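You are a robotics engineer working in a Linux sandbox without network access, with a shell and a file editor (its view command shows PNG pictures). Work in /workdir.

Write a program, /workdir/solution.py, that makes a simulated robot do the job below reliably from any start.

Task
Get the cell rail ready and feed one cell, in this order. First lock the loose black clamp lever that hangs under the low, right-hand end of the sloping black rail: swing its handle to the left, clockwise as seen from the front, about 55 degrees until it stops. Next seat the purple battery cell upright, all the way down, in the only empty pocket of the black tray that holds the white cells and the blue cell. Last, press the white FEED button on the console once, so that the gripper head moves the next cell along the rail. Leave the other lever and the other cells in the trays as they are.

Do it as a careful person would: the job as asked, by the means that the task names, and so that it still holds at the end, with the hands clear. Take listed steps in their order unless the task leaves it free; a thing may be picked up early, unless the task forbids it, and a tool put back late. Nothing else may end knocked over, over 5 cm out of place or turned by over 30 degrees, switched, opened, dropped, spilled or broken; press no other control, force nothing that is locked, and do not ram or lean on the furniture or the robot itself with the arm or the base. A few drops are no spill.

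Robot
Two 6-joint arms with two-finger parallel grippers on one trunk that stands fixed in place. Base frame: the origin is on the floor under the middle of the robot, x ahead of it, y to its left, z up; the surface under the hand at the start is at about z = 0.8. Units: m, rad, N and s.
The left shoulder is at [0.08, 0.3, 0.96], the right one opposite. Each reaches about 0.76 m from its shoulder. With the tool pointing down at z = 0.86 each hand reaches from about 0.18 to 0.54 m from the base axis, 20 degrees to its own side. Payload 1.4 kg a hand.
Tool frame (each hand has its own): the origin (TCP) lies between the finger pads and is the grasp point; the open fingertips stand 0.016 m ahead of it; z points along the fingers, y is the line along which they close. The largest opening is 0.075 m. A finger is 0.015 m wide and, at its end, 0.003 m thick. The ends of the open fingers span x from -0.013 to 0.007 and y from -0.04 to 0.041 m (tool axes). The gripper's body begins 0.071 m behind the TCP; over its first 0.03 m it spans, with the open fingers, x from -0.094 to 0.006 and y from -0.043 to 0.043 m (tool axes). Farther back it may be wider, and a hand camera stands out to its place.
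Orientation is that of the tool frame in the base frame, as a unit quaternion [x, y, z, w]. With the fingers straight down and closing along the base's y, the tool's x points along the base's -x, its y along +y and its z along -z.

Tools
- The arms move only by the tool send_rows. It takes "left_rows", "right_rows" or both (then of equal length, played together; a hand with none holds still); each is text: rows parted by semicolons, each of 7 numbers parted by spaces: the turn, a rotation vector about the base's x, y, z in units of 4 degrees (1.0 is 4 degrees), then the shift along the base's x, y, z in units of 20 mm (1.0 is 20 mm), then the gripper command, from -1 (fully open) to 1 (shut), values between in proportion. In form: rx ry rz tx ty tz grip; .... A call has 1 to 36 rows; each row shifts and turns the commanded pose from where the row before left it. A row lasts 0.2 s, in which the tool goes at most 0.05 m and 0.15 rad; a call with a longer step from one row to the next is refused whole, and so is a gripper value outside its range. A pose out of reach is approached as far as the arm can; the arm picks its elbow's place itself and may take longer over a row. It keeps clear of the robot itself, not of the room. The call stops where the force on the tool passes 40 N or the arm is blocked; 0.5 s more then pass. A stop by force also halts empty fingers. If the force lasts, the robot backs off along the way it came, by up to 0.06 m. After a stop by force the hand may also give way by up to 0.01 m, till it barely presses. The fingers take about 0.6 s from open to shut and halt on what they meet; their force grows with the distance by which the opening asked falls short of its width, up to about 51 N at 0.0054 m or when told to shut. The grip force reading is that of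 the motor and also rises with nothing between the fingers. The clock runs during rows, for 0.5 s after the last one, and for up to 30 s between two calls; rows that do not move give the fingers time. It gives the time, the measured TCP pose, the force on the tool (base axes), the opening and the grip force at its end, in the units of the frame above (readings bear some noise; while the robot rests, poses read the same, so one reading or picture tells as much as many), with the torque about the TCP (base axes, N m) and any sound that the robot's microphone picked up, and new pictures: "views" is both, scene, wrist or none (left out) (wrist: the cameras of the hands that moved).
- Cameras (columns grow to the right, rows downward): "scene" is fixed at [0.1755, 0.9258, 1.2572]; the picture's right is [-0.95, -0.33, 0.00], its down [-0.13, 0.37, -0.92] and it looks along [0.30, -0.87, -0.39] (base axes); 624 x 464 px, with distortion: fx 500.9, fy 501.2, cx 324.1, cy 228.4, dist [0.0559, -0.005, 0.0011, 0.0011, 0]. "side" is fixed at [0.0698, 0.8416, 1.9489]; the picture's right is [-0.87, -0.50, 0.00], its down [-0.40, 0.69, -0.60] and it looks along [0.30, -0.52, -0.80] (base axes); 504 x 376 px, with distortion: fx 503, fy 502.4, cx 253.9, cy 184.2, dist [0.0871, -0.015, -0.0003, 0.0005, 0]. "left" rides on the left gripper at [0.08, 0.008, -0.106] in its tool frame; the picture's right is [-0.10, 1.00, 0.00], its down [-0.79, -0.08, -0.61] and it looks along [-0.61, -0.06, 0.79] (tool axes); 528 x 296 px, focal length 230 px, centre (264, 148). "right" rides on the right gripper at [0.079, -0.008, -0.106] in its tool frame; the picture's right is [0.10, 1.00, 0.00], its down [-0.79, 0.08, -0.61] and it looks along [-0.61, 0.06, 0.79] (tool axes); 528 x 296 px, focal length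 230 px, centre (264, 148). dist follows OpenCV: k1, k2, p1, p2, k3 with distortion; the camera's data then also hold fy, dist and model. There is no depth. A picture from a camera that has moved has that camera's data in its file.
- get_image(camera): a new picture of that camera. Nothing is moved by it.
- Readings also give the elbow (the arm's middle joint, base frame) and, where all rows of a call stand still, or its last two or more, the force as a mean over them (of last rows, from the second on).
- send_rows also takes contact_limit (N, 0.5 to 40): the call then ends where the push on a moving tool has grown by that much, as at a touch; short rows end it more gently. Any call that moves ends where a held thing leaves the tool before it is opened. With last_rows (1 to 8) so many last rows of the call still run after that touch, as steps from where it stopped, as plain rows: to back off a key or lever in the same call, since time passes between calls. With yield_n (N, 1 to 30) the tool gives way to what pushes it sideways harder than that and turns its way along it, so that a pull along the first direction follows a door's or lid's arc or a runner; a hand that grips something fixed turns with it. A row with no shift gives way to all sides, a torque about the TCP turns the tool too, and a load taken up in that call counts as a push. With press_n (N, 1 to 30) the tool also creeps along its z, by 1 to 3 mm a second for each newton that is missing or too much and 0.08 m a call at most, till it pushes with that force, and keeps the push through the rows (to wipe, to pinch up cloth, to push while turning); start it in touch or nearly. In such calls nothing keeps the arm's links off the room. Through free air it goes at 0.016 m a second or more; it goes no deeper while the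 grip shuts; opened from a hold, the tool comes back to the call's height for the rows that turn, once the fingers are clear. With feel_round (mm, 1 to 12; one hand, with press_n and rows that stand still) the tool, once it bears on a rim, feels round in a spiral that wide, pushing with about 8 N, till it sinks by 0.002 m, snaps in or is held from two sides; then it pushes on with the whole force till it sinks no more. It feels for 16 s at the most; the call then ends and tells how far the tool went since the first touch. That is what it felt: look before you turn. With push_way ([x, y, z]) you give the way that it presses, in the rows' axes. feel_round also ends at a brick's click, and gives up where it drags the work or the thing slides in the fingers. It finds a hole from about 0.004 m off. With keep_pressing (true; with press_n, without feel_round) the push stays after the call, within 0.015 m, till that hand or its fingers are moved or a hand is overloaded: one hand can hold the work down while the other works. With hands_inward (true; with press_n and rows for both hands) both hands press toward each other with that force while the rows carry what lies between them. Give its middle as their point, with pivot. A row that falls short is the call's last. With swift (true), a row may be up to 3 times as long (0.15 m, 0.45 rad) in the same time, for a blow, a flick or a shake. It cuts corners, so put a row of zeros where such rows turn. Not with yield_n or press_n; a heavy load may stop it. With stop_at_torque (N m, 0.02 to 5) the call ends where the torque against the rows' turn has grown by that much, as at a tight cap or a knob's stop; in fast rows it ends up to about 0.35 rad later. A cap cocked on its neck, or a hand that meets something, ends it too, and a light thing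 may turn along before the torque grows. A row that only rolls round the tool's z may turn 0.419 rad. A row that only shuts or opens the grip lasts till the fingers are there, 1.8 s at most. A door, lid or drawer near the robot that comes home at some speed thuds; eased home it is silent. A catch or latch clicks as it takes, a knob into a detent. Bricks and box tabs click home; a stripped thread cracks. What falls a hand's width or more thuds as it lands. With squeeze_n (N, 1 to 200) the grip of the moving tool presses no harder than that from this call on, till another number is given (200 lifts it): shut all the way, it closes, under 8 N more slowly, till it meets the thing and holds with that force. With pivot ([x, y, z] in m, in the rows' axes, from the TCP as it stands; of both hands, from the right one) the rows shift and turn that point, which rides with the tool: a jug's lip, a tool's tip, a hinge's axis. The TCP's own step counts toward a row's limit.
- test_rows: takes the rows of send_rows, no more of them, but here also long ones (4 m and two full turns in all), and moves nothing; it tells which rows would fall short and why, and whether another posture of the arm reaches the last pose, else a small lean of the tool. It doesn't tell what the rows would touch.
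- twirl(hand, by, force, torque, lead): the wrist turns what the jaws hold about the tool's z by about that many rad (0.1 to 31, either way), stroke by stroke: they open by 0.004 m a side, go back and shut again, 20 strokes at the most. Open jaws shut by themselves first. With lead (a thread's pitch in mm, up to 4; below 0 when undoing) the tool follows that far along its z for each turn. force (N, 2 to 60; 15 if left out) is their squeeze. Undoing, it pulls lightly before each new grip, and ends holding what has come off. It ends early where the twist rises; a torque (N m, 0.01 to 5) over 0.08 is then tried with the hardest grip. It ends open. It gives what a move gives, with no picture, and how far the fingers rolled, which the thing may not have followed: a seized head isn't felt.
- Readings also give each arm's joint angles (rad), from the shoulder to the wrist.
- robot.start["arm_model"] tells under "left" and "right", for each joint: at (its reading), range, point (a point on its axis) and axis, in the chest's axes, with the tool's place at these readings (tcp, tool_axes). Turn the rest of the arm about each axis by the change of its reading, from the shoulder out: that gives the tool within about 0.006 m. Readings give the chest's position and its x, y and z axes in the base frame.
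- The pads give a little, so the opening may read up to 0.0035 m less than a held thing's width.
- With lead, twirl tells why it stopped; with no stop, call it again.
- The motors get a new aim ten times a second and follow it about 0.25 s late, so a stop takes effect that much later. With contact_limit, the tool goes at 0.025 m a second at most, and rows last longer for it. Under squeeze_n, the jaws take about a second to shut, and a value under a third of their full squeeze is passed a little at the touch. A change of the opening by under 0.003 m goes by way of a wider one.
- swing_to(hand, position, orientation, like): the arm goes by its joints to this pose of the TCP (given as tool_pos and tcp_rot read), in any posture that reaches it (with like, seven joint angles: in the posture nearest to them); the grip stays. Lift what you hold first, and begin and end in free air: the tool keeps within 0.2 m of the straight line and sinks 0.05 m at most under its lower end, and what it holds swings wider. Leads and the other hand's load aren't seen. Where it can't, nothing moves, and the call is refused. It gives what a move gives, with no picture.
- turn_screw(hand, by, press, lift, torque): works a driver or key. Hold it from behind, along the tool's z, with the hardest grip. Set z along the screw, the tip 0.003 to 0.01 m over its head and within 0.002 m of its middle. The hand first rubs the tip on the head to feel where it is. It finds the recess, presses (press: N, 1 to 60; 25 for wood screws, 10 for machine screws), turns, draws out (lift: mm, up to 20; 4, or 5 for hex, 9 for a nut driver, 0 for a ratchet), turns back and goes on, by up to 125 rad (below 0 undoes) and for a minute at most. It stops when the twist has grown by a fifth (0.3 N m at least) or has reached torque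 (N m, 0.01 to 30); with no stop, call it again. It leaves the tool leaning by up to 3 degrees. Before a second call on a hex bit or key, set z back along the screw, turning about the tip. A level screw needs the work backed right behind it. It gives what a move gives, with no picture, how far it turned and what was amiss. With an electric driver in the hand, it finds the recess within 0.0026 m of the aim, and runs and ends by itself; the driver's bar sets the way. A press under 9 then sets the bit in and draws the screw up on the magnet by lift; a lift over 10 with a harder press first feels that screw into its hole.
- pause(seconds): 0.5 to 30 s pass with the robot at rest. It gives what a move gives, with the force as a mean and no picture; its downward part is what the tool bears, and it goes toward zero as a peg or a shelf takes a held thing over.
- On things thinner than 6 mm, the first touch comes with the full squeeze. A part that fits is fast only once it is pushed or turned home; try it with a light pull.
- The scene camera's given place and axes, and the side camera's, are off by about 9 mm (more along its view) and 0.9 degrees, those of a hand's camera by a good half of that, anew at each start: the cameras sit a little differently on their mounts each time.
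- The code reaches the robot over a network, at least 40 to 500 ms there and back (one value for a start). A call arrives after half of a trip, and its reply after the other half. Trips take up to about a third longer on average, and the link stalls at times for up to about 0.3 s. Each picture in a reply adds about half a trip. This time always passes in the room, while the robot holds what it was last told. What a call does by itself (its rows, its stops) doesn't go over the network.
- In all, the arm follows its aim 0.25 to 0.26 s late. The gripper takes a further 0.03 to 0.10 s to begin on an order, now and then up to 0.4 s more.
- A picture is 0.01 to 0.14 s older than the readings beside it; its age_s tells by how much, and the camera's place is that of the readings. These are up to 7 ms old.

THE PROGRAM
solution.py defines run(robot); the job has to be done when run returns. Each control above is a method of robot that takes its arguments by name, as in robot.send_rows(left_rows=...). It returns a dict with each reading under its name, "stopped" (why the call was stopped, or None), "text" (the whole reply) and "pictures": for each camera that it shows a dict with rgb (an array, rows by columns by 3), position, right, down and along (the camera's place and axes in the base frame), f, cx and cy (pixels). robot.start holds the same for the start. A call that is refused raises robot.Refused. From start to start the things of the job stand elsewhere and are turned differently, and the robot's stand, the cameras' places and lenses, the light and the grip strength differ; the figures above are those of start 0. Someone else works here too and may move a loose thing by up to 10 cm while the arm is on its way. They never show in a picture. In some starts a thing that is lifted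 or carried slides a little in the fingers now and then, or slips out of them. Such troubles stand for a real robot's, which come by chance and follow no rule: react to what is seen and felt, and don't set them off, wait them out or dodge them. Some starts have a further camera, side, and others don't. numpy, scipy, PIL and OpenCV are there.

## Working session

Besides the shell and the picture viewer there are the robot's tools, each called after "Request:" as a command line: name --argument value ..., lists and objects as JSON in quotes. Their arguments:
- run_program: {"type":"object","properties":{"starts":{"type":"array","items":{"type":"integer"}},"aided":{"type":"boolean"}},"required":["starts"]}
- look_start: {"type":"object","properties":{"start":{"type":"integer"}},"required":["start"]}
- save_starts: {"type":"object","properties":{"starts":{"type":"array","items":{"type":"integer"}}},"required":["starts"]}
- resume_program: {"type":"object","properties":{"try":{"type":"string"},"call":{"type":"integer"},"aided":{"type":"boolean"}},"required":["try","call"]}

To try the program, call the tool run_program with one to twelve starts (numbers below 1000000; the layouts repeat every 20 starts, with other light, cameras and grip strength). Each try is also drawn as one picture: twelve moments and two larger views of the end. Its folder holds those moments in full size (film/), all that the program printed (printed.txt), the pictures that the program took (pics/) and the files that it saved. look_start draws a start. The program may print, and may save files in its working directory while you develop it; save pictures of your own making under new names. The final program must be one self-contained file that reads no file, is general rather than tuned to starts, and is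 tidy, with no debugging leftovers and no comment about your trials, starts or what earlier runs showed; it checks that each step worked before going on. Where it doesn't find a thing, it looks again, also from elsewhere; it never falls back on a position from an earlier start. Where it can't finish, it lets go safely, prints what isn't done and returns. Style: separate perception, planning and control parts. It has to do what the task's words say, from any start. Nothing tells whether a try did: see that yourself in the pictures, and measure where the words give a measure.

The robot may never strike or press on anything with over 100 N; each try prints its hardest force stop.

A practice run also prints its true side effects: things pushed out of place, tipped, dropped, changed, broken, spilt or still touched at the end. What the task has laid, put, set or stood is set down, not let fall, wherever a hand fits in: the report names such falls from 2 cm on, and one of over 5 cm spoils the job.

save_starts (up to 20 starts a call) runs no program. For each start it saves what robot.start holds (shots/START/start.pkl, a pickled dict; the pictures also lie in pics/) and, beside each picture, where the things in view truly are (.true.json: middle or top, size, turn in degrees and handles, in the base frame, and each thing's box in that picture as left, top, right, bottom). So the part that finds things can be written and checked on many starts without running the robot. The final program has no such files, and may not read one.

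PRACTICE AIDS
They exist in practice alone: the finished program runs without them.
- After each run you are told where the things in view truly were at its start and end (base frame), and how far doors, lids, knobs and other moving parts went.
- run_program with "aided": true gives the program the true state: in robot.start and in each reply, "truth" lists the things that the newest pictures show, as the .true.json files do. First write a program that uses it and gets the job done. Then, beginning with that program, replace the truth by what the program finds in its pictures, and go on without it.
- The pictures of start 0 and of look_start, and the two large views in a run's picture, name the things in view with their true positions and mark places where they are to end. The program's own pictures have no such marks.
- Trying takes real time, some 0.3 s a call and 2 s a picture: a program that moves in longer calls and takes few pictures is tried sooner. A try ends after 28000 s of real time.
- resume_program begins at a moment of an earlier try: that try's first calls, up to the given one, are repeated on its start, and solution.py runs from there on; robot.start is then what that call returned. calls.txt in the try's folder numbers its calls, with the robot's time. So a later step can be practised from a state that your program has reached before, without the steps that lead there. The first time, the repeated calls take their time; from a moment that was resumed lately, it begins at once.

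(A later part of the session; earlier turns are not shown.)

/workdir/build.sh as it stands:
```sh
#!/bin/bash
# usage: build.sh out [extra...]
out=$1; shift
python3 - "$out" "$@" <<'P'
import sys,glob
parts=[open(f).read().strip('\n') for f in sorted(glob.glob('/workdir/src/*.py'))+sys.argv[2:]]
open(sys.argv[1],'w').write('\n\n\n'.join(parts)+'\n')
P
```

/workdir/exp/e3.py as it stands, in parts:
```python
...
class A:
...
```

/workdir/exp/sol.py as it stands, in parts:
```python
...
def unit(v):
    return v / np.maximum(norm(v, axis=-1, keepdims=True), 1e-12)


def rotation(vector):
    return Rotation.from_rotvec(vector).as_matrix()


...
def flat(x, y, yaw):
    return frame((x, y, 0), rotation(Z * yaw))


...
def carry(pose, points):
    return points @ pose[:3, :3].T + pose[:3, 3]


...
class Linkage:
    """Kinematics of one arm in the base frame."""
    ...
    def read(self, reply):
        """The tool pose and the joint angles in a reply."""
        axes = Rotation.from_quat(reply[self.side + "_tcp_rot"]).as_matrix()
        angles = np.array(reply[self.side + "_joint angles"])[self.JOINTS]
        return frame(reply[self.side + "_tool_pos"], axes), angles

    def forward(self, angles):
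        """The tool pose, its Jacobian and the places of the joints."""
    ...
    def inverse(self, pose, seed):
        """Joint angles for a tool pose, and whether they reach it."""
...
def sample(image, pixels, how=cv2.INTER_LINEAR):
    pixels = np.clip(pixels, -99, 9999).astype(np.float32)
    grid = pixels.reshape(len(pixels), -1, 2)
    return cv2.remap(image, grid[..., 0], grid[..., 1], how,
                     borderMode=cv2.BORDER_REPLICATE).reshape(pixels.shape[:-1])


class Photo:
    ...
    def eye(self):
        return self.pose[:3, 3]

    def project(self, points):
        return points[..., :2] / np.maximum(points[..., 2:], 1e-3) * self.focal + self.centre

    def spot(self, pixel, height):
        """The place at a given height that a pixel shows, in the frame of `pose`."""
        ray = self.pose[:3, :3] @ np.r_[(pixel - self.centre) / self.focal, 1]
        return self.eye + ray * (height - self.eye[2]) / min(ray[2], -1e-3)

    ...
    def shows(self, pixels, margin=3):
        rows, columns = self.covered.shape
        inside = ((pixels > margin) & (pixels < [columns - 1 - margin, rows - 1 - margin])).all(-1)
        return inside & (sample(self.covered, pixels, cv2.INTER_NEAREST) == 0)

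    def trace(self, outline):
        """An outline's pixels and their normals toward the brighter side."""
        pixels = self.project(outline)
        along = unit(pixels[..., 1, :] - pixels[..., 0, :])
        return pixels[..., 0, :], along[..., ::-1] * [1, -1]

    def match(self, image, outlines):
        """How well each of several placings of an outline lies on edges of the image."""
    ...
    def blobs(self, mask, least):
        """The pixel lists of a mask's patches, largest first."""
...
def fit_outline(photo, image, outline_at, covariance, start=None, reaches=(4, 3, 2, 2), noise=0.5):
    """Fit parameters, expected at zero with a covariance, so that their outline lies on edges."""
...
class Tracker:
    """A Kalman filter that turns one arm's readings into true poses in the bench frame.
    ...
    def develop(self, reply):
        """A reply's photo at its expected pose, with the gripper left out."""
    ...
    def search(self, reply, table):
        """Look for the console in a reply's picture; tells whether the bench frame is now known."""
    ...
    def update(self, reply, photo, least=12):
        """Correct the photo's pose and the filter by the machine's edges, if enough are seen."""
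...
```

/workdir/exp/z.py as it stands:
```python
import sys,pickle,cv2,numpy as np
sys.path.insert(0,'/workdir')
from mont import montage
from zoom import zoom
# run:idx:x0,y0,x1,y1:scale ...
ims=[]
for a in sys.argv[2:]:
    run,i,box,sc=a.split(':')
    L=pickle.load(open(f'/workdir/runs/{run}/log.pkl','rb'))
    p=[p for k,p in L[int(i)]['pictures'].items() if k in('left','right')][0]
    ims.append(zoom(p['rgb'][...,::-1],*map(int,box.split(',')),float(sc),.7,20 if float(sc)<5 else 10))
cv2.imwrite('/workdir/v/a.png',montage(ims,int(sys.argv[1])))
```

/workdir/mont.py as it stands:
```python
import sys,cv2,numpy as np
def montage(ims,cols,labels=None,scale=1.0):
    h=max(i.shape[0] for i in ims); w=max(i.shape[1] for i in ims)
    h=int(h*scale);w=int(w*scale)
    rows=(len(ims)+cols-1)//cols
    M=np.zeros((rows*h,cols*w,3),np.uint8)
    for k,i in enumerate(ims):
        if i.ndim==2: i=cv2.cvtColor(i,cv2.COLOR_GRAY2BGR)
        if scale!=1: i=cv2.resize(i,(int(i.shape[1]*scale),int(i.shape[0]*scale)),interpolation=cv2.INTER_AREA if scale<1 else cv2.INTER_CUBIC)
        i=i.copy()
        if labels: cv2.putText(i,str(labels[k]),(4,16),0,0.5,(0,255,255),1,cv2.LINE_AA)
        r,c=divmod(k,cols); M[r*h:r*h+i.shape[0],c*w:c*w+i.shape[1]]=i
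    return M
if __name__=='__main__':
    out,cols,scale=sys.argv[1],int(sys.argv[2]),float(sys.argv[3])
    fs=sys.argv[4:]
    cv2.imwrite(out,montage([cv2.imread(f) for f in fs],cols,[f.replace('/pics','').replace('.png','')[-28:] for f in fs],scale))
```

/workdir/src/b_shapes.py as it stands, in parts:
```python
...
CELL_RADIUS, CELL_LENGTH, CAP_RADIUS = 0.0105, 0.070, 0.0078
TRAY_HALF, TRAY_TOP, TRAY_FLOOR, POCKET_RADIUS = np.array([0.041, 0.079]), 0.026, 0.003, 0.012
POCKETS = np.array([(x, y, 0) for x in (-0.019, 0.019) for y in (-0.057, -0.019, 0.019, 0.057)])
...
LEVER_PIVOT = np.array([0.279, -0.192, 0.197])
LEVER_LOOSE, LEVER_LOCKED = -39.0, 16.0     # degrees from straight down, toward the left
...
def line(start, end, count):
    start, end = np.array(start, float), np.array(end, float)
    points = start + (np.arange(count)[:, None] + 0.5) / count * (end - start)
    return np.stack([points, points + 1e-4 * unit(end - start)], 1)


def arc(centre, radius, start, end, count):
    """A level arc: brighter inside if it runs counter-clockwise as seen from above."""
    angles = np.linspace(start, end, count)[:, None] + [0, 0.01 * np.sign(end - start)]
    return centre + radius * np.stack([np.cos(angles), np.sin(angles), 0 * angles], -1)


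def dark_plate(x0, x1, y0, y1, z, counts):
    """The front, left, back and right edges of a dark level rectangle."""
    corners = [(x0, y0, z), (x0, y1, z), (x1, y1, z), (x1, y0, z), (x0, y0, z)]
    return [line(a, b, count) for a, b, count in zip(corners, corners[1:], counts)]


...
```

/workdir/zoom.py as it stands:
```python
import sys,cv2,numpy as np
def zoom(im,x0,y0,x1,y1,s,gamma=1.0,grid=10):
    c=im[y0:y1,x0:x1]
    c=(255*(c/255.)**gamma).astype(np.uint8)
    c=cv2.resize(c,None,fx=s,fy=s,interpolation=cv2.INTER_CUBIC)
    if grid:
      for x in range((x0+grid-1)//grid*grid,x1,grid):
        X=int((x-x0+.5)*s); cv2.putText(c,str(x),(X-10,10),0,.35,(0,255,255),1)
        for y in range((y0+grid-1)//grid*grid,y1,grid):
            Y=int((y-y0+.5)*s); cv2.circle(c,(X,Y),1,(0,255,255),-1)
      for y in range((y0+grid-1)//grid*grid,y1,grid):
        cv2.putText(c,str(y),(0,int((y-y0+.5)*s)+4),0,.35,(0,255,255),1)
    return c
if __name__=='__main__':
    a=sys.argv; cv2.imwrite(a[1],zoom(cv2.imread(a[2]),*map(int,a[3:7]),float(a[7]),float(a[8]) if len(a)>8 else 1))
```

View /workdir/v/a.png

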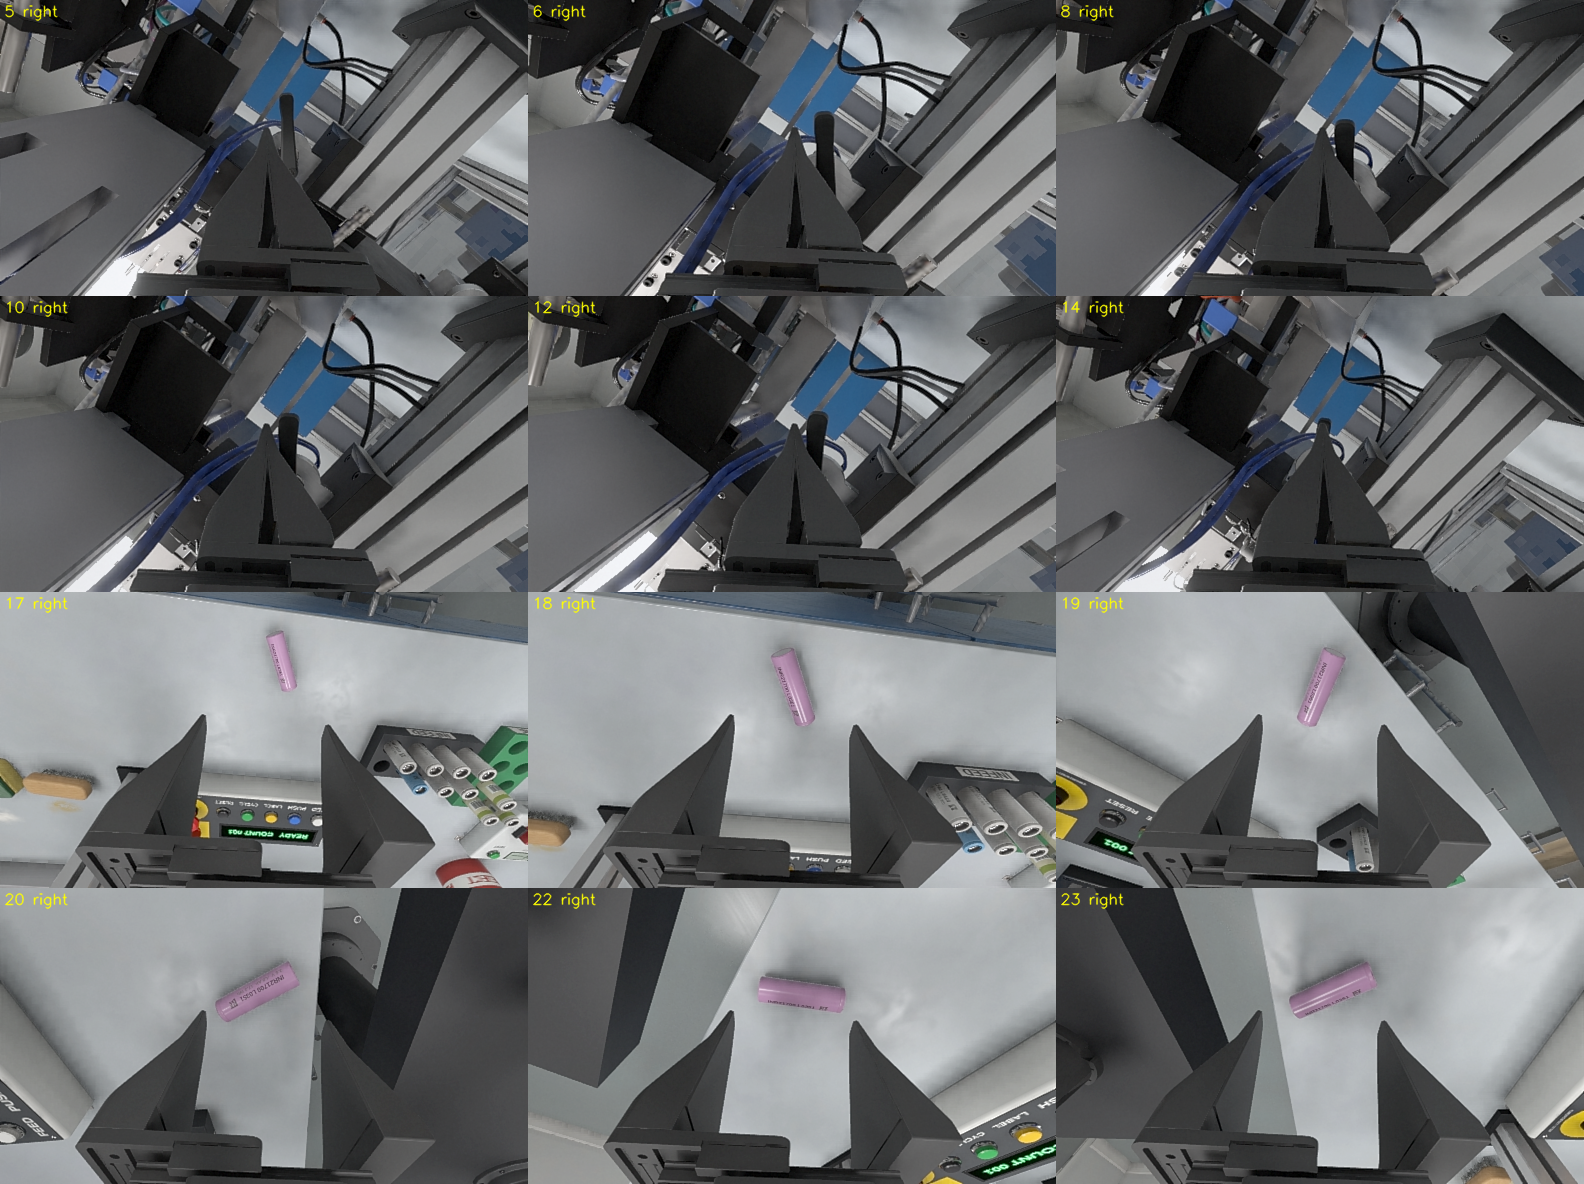

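```bash
cd /workdir && cat > exp/t2.py <<'E'
from sol import *
import pickle
np.set_printoptions(precision=4,suppress=True,linewidth=200)
L=pickle.load(open('/workdir/runs/006_start32/log.pkl','rb'));k=Linkage(L[0],'right')
for i in list(range(24,55))+list(range(67,78)):
    P,q=k.read(L[i]);qc,_=k.inverse(L[i]['cmd'],q);dq=q-k.read(L[i-1])[1]
    print(i,' '.join('%4d'%x for x in (dq*1e3).round()),' | ',' '.join('%4d'%x for x in ((qc-q)*1e3).round()))
print(L[69]['stopped']);print(L[74]['stopped'])
for i in (10,11,12):
    P,q=k.read(L[i]);qc,_=k.inverse(L[i]['cmd'],q);J=k.forward(q)[1];print(((qc-q)*1e3).round(),J.T@np.r_[L[i]['right_contact_force'],L[i]['right_torque']])
E
python3 exp/t2.py; python3 exp/z.py 3 006_start32:20:200,60,310,145:4.5 006_start32:22:220,70,330,145:4.5 006_start32:23:220,60,330,145:4.5
```

```text
24  423  156 -431  -70   -2 -1655  |    -1    9  -10   -1   -6   -3
25  -39  228   -6 -216  -12  -44  |   -10   14  -17   -4  -11   -4
26   -3    7   -3   -7   -4    0  |    -7   10   -9   -5   -7   -4
27    0    0    0   -9    0    0  |    -7   12   -4   -4   -7   -4
28    0    0    2   -7    0    0  |    -7   15   -1   -5   -7   -4
29   -2    5    3   -7    0   -1  |    -5   13    1   -6   -7   -3
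30    0    2    0    0    0    0  |    -5    8   -4    2   -7   -3
31    0    0    0    5    0    0  |    -5    5   -9    5   -7   -3
32    0    0    0    7    0    0  |    -5    3  -14    6   -7   -3
33    0   -2   -3    7    0    0  |    -5    2  -16    7   -7   -3
34    0    0   -7   11    0    0  |    -5   -1  -14    4   -7   -3
35    0    0   -4    5    0    0  |    -5   -3  -16    6   -7   -3
36    0    0   -5    7    0    0  |    -5   -6  -16    7   -7   -3
37    0    0   -5    8    0    0  |    -5   -8  -16    7   -7   -3
38    0    0    2   -5    0    0  |    -5   -3   -8   -4   -7   -3
39    0    0    3  -15    0    0  |    -5    2    0   -4   -7   -3
40    2    0    5   -2    0    0  |    -5   -5    3   -4   -6   -1
41    0   -1    9   -2    0    0  |    -3  -11    3   -4   -6    0
42    1   -9   10    0    0    0  |    -3   -9    1   -5   -5    2
43    0   -9   13   -3    0    1  |    -1   -7   -3   -4   -4    3
44    0    0    0    0    0    0  |    -3    0  -12   -2   -5    1
45    0    2   -2    0    0    0  |    -4    5  -18   -1   -6   -1
46   -1    0   -7   -2    0    0  |    -5   12  -20    3   -6   -2
47   -2    7  -14    2    0    0  |    -5   12  -14    3   -7   -4
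48    0    7   -7    0   -2   -1  |    -6   12  -16    4   -5   -4
49   -2    5   -7    0    0    0  |    -6   14  -17    6   -6   -6
50   -2    7   -9    3    0   -2  |    -5   14  -17    5   -6   -5
51   -1   11  -10    0    0   -2  |    -6    9  -16    7   -7   -5
52    1   -2    0    2    0    0  |    -4   -2    2    1   -6   -2
53    0   -5   16   -2    0    0  |    -1  -11    3    0   -5    1
54   -1   -2    5    0    0   -2  |    -5  -11    0   -1   -7   -2
67  -10    0    0    0    0   -7  |    -5   -2   -5    0   -2   -4
68   -2   44   89 -147    0   -3  |    -3   18   -2  -10   -2   -1
69    2   76   53 -132    2    2  |    -5  108   50 -148   -4   -3
70   -2    0    0    0   -2    0  |     3    2   -1    1    1    0
71    2  -56  -40  118    0    0  |     1   -5  -16    0    1    0
72   -5  -59  -90  158   -2   -4  |     0   -7  -17    3    0    1
73    1   44   76 -145    0    2  |    -1   13   -1   -9    0   -1
74    0   68   57 -121    2    0  |    -1  111   47 -158   -2   -1
75    0    0    0    0    0    0  |     1    2   -1    0   -1    0
76    0  -47  -49  103   -2    0  |     1  -14   -6   14    1    0
77   -1  -63  -94  161    0   -2  |     0   -9   -7    5    0    1
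stopped in row 11 (right hand): the force on the tool changed by as much as was asked; the commanded pose now lies on the row's line, as far along as the tool got
stopped in row 12 (right hand): the force on the tool changed by as much as was asked; the commanded pose now lies on the row's line, as far along as the tool got
[ 42.   4.   9.  38. -44.  13.] [-2.3126 -0.9672 -1.4118 -0.8428  0.0291 -0.0809]
[ 44.   5.  -1.  45. -52.  14.] [-3.8141 -0.3282 -0.4974 -0.3413  0.64   -0.0746]
[ 51.   4.  -7.  51. -61.  16.] [-3.9459  0.7156  0.1668 -0.0494  0.5866 -0.0689]
```

View /workdir/v/a.png

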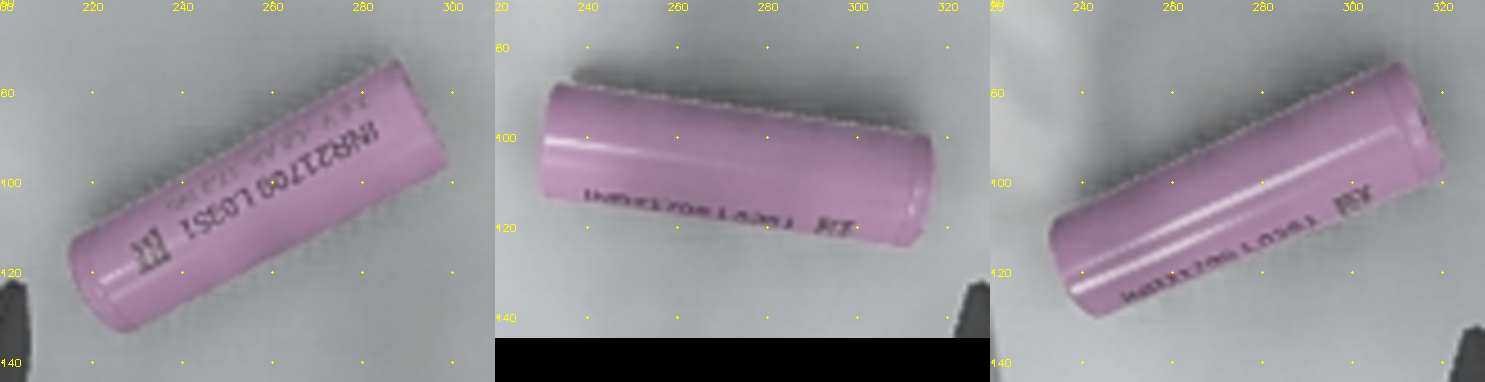

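```bash
cd /workdir && cat >> src/b_shapes.py <<'E'


def lever_point(angle, radius):
    """A point on the handle's middle line; the handle flares toward the front."""
    return LEVER_PIVOT + rotation(X * np.radians(angle)) @ [0.013 - 0.28 * radius, 0, -radius]


def lever_outline(angle):
    root, tip = lever_point(angle, 0.012), lever_point(angle, 0.064)
    side = rotation(X * np.radians(angle)) @ Y
    return np.vstack([line(root + 0.0062 * side, tip + 0.0048 * side, 14),
                      line(tip - 0.0048 * side, root - 0.0062 * side, 14)])


def block(x0, x1, y0, y1, z0, z1):
    """A solid: middle x and y, yaw, half sizes, radius that is added all round, bottom and top."""
    return (x0 + x1) / 2, (y0 + y1) / 2, 0, (x1 - x0) / 2, (y1 - y0) / 2, 0, z0, z1


def post(x, y, radius, top):
    return x, y, 0, 0, 0, radius, 0, top


def distance_to(solids, points):
    """The distance of each point from the nearest solid, negative inside."""
    x, y, yaw, half_x, half_y, radius, bottom, top = np.array(solids).T
    dx, dy, z = points[..., :1] - x, points[..., 1:2] - y, points[..., 2:]
    u = abs(dx * np.cos(yaw) + dy * np.sin(yaw)) - half_x
    v = abs(dy * np.cos(yaw) - dx * np.sin(yaw)) - half_y

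    def corner(a, b):
        return np.hypot(np.maximum(a, 0), np.maximum(b, 0)) + np.minimum(np.maximum(a, b), 0)

    return corner(corner(u, v) - radius, np.maximum(bottom - z, z - top)).min(-1)


def in_sight(solids, eye, points):
    """Which points no nearby solid hides from the eye."""
    rays = points[:, None] + np.arange(0.004, 0.16, 0.003)[:, None] * unit(eye - points)[:, None]
    return distance_to(solids, rays).min(1) > -0.0003


CONSOLE = [block(-0.040, 0.092, -0.252, 0.030, 0, 0.054),
           block(-0.013, 0.013, -0.173, 0.013, 0, 0.063),       # row of buttons
           block(-0.022, 0.076, -0.236, -0.190, 0, 0.092)]      # emergency stop and main switch
MACHINE = CONSOLE + [block(-0.036, 0.050, -0.353, -0.269, 0, 0.012),        # pusher's foot,
                     block(-0.026, 0.030, -0.334, -0.288, 0, 0.232),        # pillar
                     block(-0.045, 0.300, -0.360, -0.265, 0.230, 0.300),    # and beam
                     block(0.283, 0.450, -0.700, 0.290, 0, 0.230),          # pillars, labeller
                     block(0.262, 0.450, -0.300, 0.290, 0.140, 0.450),      # rail and levers
                     block(0.150, 0.262, 0.020, 0.045, 0.305, 0.330)]       # sensor arm


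@dataclass(frozen=True)
class Cell:
    """A cell by the middle of its bottom and the direction to its cap."""

    foot: np.ndarray
    axis: np.ndarray

    def at(self, height):
        return self.foot + height * self.axis

    @property
    def middle(self):
        return self.at(CELL_LENGTH / 2)

    @property
    def stands(self):
        return abs(self.axis[2]) > 0.95

    def flipped(self):
        return Cell(self.at(CELL_LENGTH), -self.axis)

    def carried(self, pose):
        return Cell(carry(pose, self.foot), pose[:3, :3] @ self.axis)

    def varied(self, step):
        axis = rotation(step[3:]) @ self.axis
        return Cell(self.middle + step[:3] - axis * CELL_LENGTH / 2, axis)

    def outline(self, eye):
        """The silhouette as seen from a place, brighter inside."""
        level = (eye - self.foot) @ self.axis
        toward = eye - self.at(level)
        edge = np.arccos(CELL_RADIUS / max(norm(toward), 1.1 * CELL_RADIUS))
        over = 2 * np.pi * (level > CELL_LENGTH)
        under = 2 * np.pi * (level < 0)
        path = np.vstack([line((edge, 0), (edge, CELL_LENGTH), 16),
                          line((edge, CELL_LENGTH), (over - edge, CELL_LENGTH), 10)[1:-1],
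                          line((-edge, CELL_LENGTH), (-edge, 0), 16),
                          line((-edge, 0), (edge - under, 0), 10)[1:-1]])
        angle, height, toward = path[..., :1], path[..., 1:], unit(toward)
        around = np.cos(angle) * toward + np.sin(angle) * np.cross(self.axis, toward)
        return self.at(height) + CELL_RADIUS * around


@dataclass(frozen=True)
class Tray:
    """The black tray by x, y and yaw, and the number of its empty pocket."""

    place: np.ndarray
    empty: int = -1

    @property
    def pockets(self):
        return carry(flat(*self.place), POCKETS)

    @property
    def filled(self):
        return [pocket for number, pocket in enumerate(self.pockets) if number != self.empty]

    @property
    def seat(self):
        return self.pockets[self.empty] + TRAY_FLOOR * Z

    def solids(self):
        return [(*self.place, *TRAY_HALF, 0, 0, TRAY_TOP)] + [
            post(x, y, CELL_RADIUS, TRAY_FLOOR + CELL_LENGTH) for x, y, _ in self.filled]

    def outline(self, eye):
        """The tray's silhouette, the dark rings on its cells and the empty pocket's rim."""
        pose = flat(*self.place)
        (x, y), (eye_x, eye_y, _) = TRAY_HALF, carry(inv(pose), eye)
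        faces_eye = eye_x < -x, eye_y > y, eye_x > x, eye_y < -y
        sides = dark_plate(-x, x, -y, y, 0, (20, 12, 20, 12))
        parts = [side + (0 if near else TRAY_TOP) * Z for side, near in zip(sides, faces_eye)]
        cap = arc((TRAY_FLOOR + CELL_LENGTH) * Z, CAP_RADIUS, 1.75 * np.pi, 0, 8)
        rim = arc(TRAY_TOP * Z, POCKET_RADIUS, 1.875 * np.pi, 0, 16)
        parts += [(rim if number == self.empty else cap) + at for number, at in enumerate(POCKETS)]
        return carry(pose, np.vstack(parts))
E
cat > src/d_things.py <<'E'
def lever_angle(photo):
    """The handle's angle, or None if it does not stand out."""
    angles = np.arange(LEVER_LOOSE - 12, LEVER_LOCKED + 12, 0.5)
    outlines = carry(inv(photo.pose), np.array([lever_outline(angle) for angle in angles]))
    scores = np.sqrt(np.prod([photo.match(photo.light, side) for side in np.hsplit(outlines, 2)], 0))
    photo.dbg=(angles,scores)
    return angles[scores.argmax()] if scores.max() > 1.5 else None


def fit_tray(photo, tray, spread):
    """The tray near a guess, and the fit that found it."""
    outline = tray.outline(photo.eye)
    outline = outline[in_sight(tray.solids() + CONSOLE, photo.eye, outline[:, 0])]
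    outline, to_camera = carry(inv(flat(*tray.place)), outline), inv(photo.pose)
    fit = fit_outline(photo, photo.light,
                      lambda step: carry(to_camera @ flat(*(tray.place + step)), outline),
                      np.diag([spread, spread, 12 * spread]) ** 2, reaches=(5, 3, 2, 2))
    return replace(tray, place=tray.place + fit.values), fit


def cap_marks(photo, tops):
    """How clearly a dark ring inside a bright rim shows at each place; NaN where it is hidden."""
    def ring(radius):
        points = tops[:, None] + arc(np.zeros(3), radius, 0, 1.9 * np.pi, 20)[:, 0]
        return photo.project(carry(inv(photo.pose), points))

    rim, dark = ring(0.0093), ring(0.0062)
    bright = sample(photo.light, rim)
    marks = np.percentile((bright - sample(photo.light, dark)) / (bright + 40), 40, axis=1)
    return np.where(photo.shows(rim).mean(1) > 0.8, marks, np.nan)


def find_tray(photo):
    """The black tray around the blue cell, if it and its only empty pocket can be made out."""
    red, green, blue = photo.red, photo.green, photo.blue
    top, guesses = TRAY_FLOOR + CELL_LENGTH, []
    for blob in photo.blobs((blue > 1.4 * red) & (green > 1.2 * red) & (blue > green), 15):
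        spots = np.array([photo.spot(pixel, top) for pixel in cv2.convexHull(blob)[:, 0]])
        far = spots[norm(spots - photo.eye, axis=1).argmax()]
        cell = far - CELL_RADIUS * unit((far - photo.eye) * [1, 1, 0])
        if norm(cell) < 0.5 and cell[0] < 0.27 and distance_to(CONSOLE, cell - 0.04 * Z) > 0.005:
            guesses += [Tray(np.r_[(cell - rotation(Z * yaw) @ pocket)[:2], yaw])
                        for yaw in np.radians(np.arange(-90, 90, 5)) for pocket in POCKETS]
    if not guesses:
        return None
    outlines = carry(inv(photo.pose), np.array([tray.outline(photo.eye) for tray in guesses]))
    best = np.argsort(-photo.match(photo.light, outlines))[:6]
    tray, fit = max((fit_tray(photo, guesses[i], 0.008) for i in best), key=lambda f: f[1].hits)
    marks = cap_marks(photo, tray.pockets + top * Z)
    photo.dbg=(tray,fit,marks)
    if fit.hits < 45 or fit.share < 0.55:
        return None
    empty = np.flatnonzero(marks < 0.3 * np.nanmedian(marks))
    return fit_tray(photo, replace(tray, empty=empty[0]), 0.003)[0] if len(empty) == 1 else None


def fit_cell(photo, cell, freedom, solids, reaches=(6, 4, 3, 3)):
    """The purple cell near a guess; the rows of `freedom` are its likely shifts and turns."""
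    keep = in_sight(solids, photo.eye, cell.outline(photo.eye)[:, 0])
    to_camera = inv(photo.pose)
    fit = fit_outline(photo, photo.purple,
                      lambda v: carry(to_camera, cell.varied(v @ freedom).outline(photo.eye)[keep]),
                      np.eye(len(freedom)), reaches=reaches, noise=0.7)
    return cell.varied(fit.values @ freedom), fit


def purple_blobs(photo):
    red, green, blue = photo.red, photo.green, photo.blue
    mask = (red > 1.13 * green) & (blue > 1.1 * green) & (red < 1.35 * blue) & (blue < 1.25 * red)
    return photo.blobs(mask & (red > 50), 50)


def find_cell(photo, solids):
    """The loose purple cell. If it lies, it is still open which end is its cap."""
    on_table = np.diag([0.02, 0.02, 0, 0, 0, 0.3])[[0, 1, 5]]
    for blob in purple_blobs(photo)[:2]:
        spots = np.array([photo.spot(pixel, CELL_RADIUS) for pixel in blob[::1 + len(blob) // 200]])
        way = np.linalg.svd(spots - spots.mean(0), full_matrices=False)[2][0]
        guesses = [Cell(photo.spot(blob.mean(0), CELL_LENGTH / 2) * [1, 1, 0], Z),
                   Cell(spots.mean(0) - way * CELL_LENGTH / 2, way)]
        fits = [fit_cell(photo, guess, on_table, solids, (10, 7, 5, 3, 3)) for guess in guesses]
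        photo.dbg=fits
        cell, fit = max(fits, key=lambda f: f[1].hits)
        if fit.hits >= 22 and fit.share > 0.7:
            return cell
    return None
E
./build.sh exp/sol.py
cat > exp/t3.py <<'E'
from sol import *
import pickle,time
np.set_printoptions(precision=2,suppress=True,linewidth=200)
def truth(L):
    T={}
    for r in L[::-1]:
        t=r.get('truth',[]);T.update({x['name']:x for x in (t if isinstance(t,list) else t['things'])})
    return T
for run in('005_start9','005_start13','005_start18','005_start3','006_start32'):
    L=pickle.load(open(f'/workdir/runs/{run}/log.pkl','rb'));h=L[1]['hand'];T=truth(L);O=np.r_[T['white feed button']['centre'][:2],.8]
    t=Tracker(Linkage(L[0],h),L[0]);t.search(L[2],.8);print(run)
    for i in range(1,len(L)):
        if h not in L[i]['pictures'] or i in(4,6,7,8,10,19): continue
        p=t.develop(L[i]);t.update(L[i],p);s=''
        p.dbg=None;t0=time.time();tr=find_tray(p)
        if p.dbg and p.dbg[1].hits>30:s+=f' tray {p.dbg[1].hits}/{p.dbg[1].shown} '+' '.join('%.0f'%(100*m) for m in p.dbg[2])+(f' {((tr.seat+O-T["black infeed tray pocket eight"]["top"])*1e3)[:2].round(1)} {np.degrees(tr.place[2]):.1f}' if tr else ' none')
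        p.dbg=None;c=find_cell(p,CONSOLE)
        if p.dbg:s+=' cell '+' '.join(f'{f.hits}/{f.shown}' for _,f in p.dbg)+(f' {((c.middle+O-T["purple returned cell"]["centre"])*1e3)[:2].round(1)}' if c else ' none')
        a=lever_angle(p)
        if p.dbg[1].max()>1:s+=' lever %s %.1f %.1f'%(a,p.dbg[1].max(),p.dbg[1][abs(p.dbg[0]-p.dbg[0][p.dbg[1].argmax()])>8].max())
        if s:print(i,s)
E
time python3 exp/t3.py
```

```text
005_start9
1  tray 80/102 52 60 64 nan 3 50 56 56 [0.7 1.5] -0.0
2  lever -20.5 3.7 1.8
3  lever 22.0 2.2 1.9
5  lever 15.0 2.4 0.5
9  lever -25.5 4.2 1.9
11  tray 37/53 56 61 nan nan -0 53 51 nan none lever -16.5 1.9 1.4
12  cell 0/48 18/48 none lever -29.0 2.2 2.0
13  cell 11/48 24/48 none lever -27.0 3.3 1.2
14  tray 72/94 51 60 nan nan -3 45 49 55 [0.4 1.9] -0.2 lever -21.5 1.6 1.0
15  lever -51.0 2.7 1.5
17  tray 34/104 39 -4 -0 9 -5 4 nan nan none lever None 1.2 1.1
20  lever -23.0 1.7 1.2
21  tray 34/98 1 5 -35 -6 -0 -8 -19 nan none cell 13/34 24/25 [ 217.4 1270.6] lever 15.5 2.9 0.8
22  tray 79/95 57 59 59 54 -1 45 nan nan [1.5 0.6] 0.0
23  tray 31/95 -23 -43 -43 -34 -1 6 nan -39 none
24  tray 53/92 64 53 56 57 -1 57 57 52 [0.8 1.2] 0.2
26  lever -26.0 3.2 1.2
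27  lever -18.5 1.7 1.3
28  lever -31.5 1.5 0.6
29  lever -30.0 2.0 1.6
30  lever None 1.3 1.0
31  lever None 1.0 0.7
005_start13
1  tray 35/96 -28 -15 -9 nan 15 15 8 3 none cell 43/48 26/48 [0.8 1.9]
2  cell 45/48 25/37 [0.8 1.3]
3  cell 48/48 29/48 [1.6 1.7]
5  tray 49/72 18 nan nan nan -0 23 nan nan [0.6 1.1] -0.4 cell 24/26 10/30 [0.3 0.4]
9  tray 63/101 30 20 23 14 -1 24 16 5 none lever -51.0 2.3 1.5
11  tray 33/92 -19 -0 1 4 -0 1 3 1 none cell 34/40 31/48 [1.6 1.2] lever -50.0 2.6 2.3
12  cell 44/48 20/48 [4.2 2.9] lever None 1.2 0.6
13  tray 50/90 7 -13 -9 3 1 -20 6 6 none cell 21/48 1/48 none
14  cell 41/48 27/48 [0.2 2.4]
16  tray 36/98 -2 -5 -9 -19 -0 -2 -1 -3 none
17  tray 39/115 -6 -3 5 4 3 -2 1 -0 none cell 44/48 25/45 [-0.2  1.7]
18  lever 12.5 2.3 1.4
21  tray 31/98 1 2 -7 -29 -0 -2 -30 nan none
22  tray 34/97 -12 -20 -26 4 -2 -8 nan 3 none
23  cell 0/48 20/48 none
24  cell 0/48 19/48 none
26  lever None 1.1 0.9
27  lever 27.5 2.5 2.1
28  lever 19.0 2.0 1.3
30  lever None 1.5 1.2
32  tray 40/86 -2 35 30 37 -0 -0 32 31 none
005_start18
1  tray 59/88 44 37 38 nan 35 41 32 nan none cell 46/48 16/48 [0.7 0. ]
2  tray 38/104 6 -15 -0 6 1 19 -31 9 none cell 25/48 12/48 none lever -23.0 2.6 1.1
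3  cell 18/18 5/29 none lever 5.5 1.8 1.2
5  tray 51/110 -20 -18 14 30 nan -2 20 32 none cell 20/48 13/48 none
9  tray 39/108 -6 -4 -10 -7 -1 -5 -23 31 none cell 22/48 13/48 none lever -24.5 2.4 2.2
11  tray 32/103 -3 -11 -12 -14 -0 -3 -0 5 none cell 28/28 18/29 [ 1.8 -0.3] lever -21.0 1.8 1.1
12  tray 42/100 13 -4 -1 -6 14 -14 -4 11 none cell 39/41 21/43 [ 3.6 -0.6] lever None 1.0 0.8
13  tray 36/92 5 2 -2 1 10 -0 2 -6 none cell 5/48 28/48 none lever None 1.2 0.7
14  lever -23.5 1.7 0.7
15  tray 45/52 51 54 nan nan -1 46 nan nan [1.1 0.5] -0.1 cell 34/35 17/33 [ 0.2 -1.2]
16  cell 43/48 16/48 [ 0.2 -1.3]
18  tray 37/103 -3 -0 -2 13 -1 13 -29 7 none
20  cell 5/48 22/48 none
21  lever -28.5 2.2 1.7
22  tray 39/99 47 -4 -4 1 -2 nan 0 3 none lever -1.0 2.2 1.5
24  tray 51/79 60 57 49 51 -1 49 49 46 [0.3 0.6] -0.4 cell 8/48 26/48 none
26  lever -25.5 2.7 1.0
27  lever None 1.4 1.3
28  lever None 1.4 0.7
29  lever -21.0 2.0 1.8
30  lever -33.5 1.9 1.4
31  lever None 1.3 0.6
005_start3
1  tray 69/103 42 42 45 44 -1 31 33 36 [0.7 1.6] -0.1
2  tray 78/103 50 49 48 44 0 34 42 41 [0.7 1.1] 0.1
3  tray 75/104 30 36 36 39 -0 39 28 30 [1.3 1.8] -0.1
5  tray 77/101 44 46 45 47 -2 39 46 38 [0.5 0.9] -0.2
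11  tray 57/99 1 12 22 25 -0 15 31 24 none
12  cell 0/48 23/48 none
13  cell 11/48 19/48 none
14  tray 68/101 39 35 35 28 -0 23 22 24 [0.2 1.8] -0.1 lever -27.0 2.2 1.4
17  cell 30/36 30/40 [-1.2  2.7]
18  tray 54/86 54 60 59 56 0 39 46 50 [0.1 1.3] -0.0
20  tray 47/73 51 58 nan nan -1 42 49 46 [0.1 1.5] -0.5 lever 23.0 1.7 0.4
22  tray 76/97 52 54 nan 45 -0 47 45 nan [1.  0.8] 0.0
23  tray 64/89 55 59 51 51 -1 41 nan nan [0.3 0.8] -0.1
24  tray 52/87 53 52 59 48 -2 48 nan 55 [0.5 1.1] 0.0
26  lever -50.5 3.2 2.4
27  lever -26.0 2.4 1.2
28  lever 22.5 1.9 1.3
29  lever -29.5 2.2 0.8
30  lever -50.0 1.5 1.4
006_start32
2  tray 35/99 -0 4 -10 nan -4 -14 -53 41 none
3  lever -49.0 2.8 2.6
5  lever -4.0 2.0 1.1
9  lever None 1.2 1.1
11  lever None 1.1 1.0
12  lever None 1.1 0.8
15  lever None 1.1 0.9
16  lever -46.5 2.5 2.1
17  tray 76/97 46 45 49 48 nan 34 43 47 none cell 21/48 37/48 [2.1 0.9]
18  tray 47/66 55 46 nan nan 40 45 43 nan none cell 8/48 38/48 [-0.   0.1]
20  cell 3/48 44/48 [-0.3  1. ]
21  tray 46/65 52 44 nan nan 34 38 45 nan none cell 6/48 41/48 [ 0.1 -1.5]
22  cell 1/48 46/48 [ 1.  -1.9]
23  cell 6/48 45/48 [ 0.2 -2.2]
real	0m13.399s
user	0m13.462s
sys	0m0.161s
```

```bash
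cd /workdir && cat > exp/lib.py <<'E'
from sol import *
import pickle,time,sys
sys.path.insert(0,'/workdir')
from mont import montage
np.set_printoptions(precision=2,suppress=True,linewidth=200)
def truth(L):
    T={}
    for r in L[::-1]:
        t=r.get('truth',[]);T.update({x['name']:x for x in (t if isinstance(t,list) else t['things'])})
    return T
def load(run):
    L=pickle.load(open(f'/workdir/runs/{run}/log.pkl','rb'));h=L[1]['hand'];T=truth(L);O=np.r_[T['white feed button']['centre'][:2],.8]
    t=Tracker(Linkage(L[0],h),L[0]);t.search(L[2],.8);P={}
    for i in range(1,len(L)):
        if h not in L[i]['pictures']: continue
        p=t.develop(L[i]);p.ok=t.update(L[i],p);p.hits=t.fit.hits;p.rgb=L[i]['pictures'][h]['rgb'];p.T=T;p.O=O;P[i]=p
        p.tray=Tray(np.r_[(T["black infeed tray pocket eight"]["top"]-O-POCKETS[4])[:2],0],4)
    return P
def draw(p,outs,s=4,box=None,img=None,pad=15):
    rgb=p.rgb if img is None else np.repeat(np.clip(img,0,255)[...,None],3,2)
    im=cv2.resize((255*(rgb[...,::-1]/255.)**.7).astype(np.uint8),None,fx=s,fy=s,interpolation=cv2.INTER_CUBIC);A=[]
    for o,col in zip(outs,((0,0,255),(0,255,0),(255,255,0))):
        px,n=p.trace(carry(inv(p.pose),o));A.append(px)
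        for a,b in zip(px,n):
            f=lambda q:tuple(int(round(16*((v+.5)*s-.5))) for v in np.clip(q,-999,999))
            cv2.circle(im,f(a),18,col,-1,cv2.LINE_AA,4);cv2.line(im,f(a),f(a+1.2*b),col,1,cv2.LINE_AA,4)
    if box is None: A=np.vstack(A);box=np.r_[A.min(0)-pad,A.max(0)+pad].clip(0,[527,295,528,296]).astype(int)
    return im[box[1]*s:box[3]*s,box[0]*s:box[2]*s]
E
cat > exp/t4.py <<'E'
from lib import *
a=load('005_start9');b=load('005_start13');c=load('005_start18');ims=[]
for p in(a[9],b[27],c[28]): ims.append(draw(p,[lever_outline(-39)],6))
for p in(c[2],c[22],b[22],b[21],a[23],c[21]):
    o=p.tray.outline(p.eye);o=o[in_sight(p.tray.solids()+CONSOLE,p.eye,o[:,0])];ims.append(draw(p,[o],3 if p in(a[23],b[22],c[22]) else 4,pad=8))
    px=p.project(carry(inv(p.pose),p.tray.pockets[5]+[-.01,0,.06]))[None];print([sample(x,px) for x in(p.red,p.green,p.blue)],fit_tray(p,p.tray,.003)[1].hits)
cv2.imwrite('/workdir/v/a.png',montage(ims,3))
E
python3 exp/t4.py
```

```text
[array([46.97], dtype=float32), array([62.73], dtype=float32), array([75.03], dtype=float32)] 104
[array([51.82], dtype=float32), array([70.83], dtype=float32), array([85.03], dtype=float32)] 96
[array([45.87], dtype=float32), array([63.57], dtype=float32), array([75.4], dtype=float32)] 75
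[array([44.44], dtype=float32), array([59.69], dtype=float32), array([70.11], dtype=float32)] 87
[array([44.31], dtype=float32), array([60.09], dtype=float32), array([70.74], dtype=float32)] 64
[array([47.75], dtype=float32), array([66.41], dtype=float32), array([77.95], dtype=float32)] 87
```

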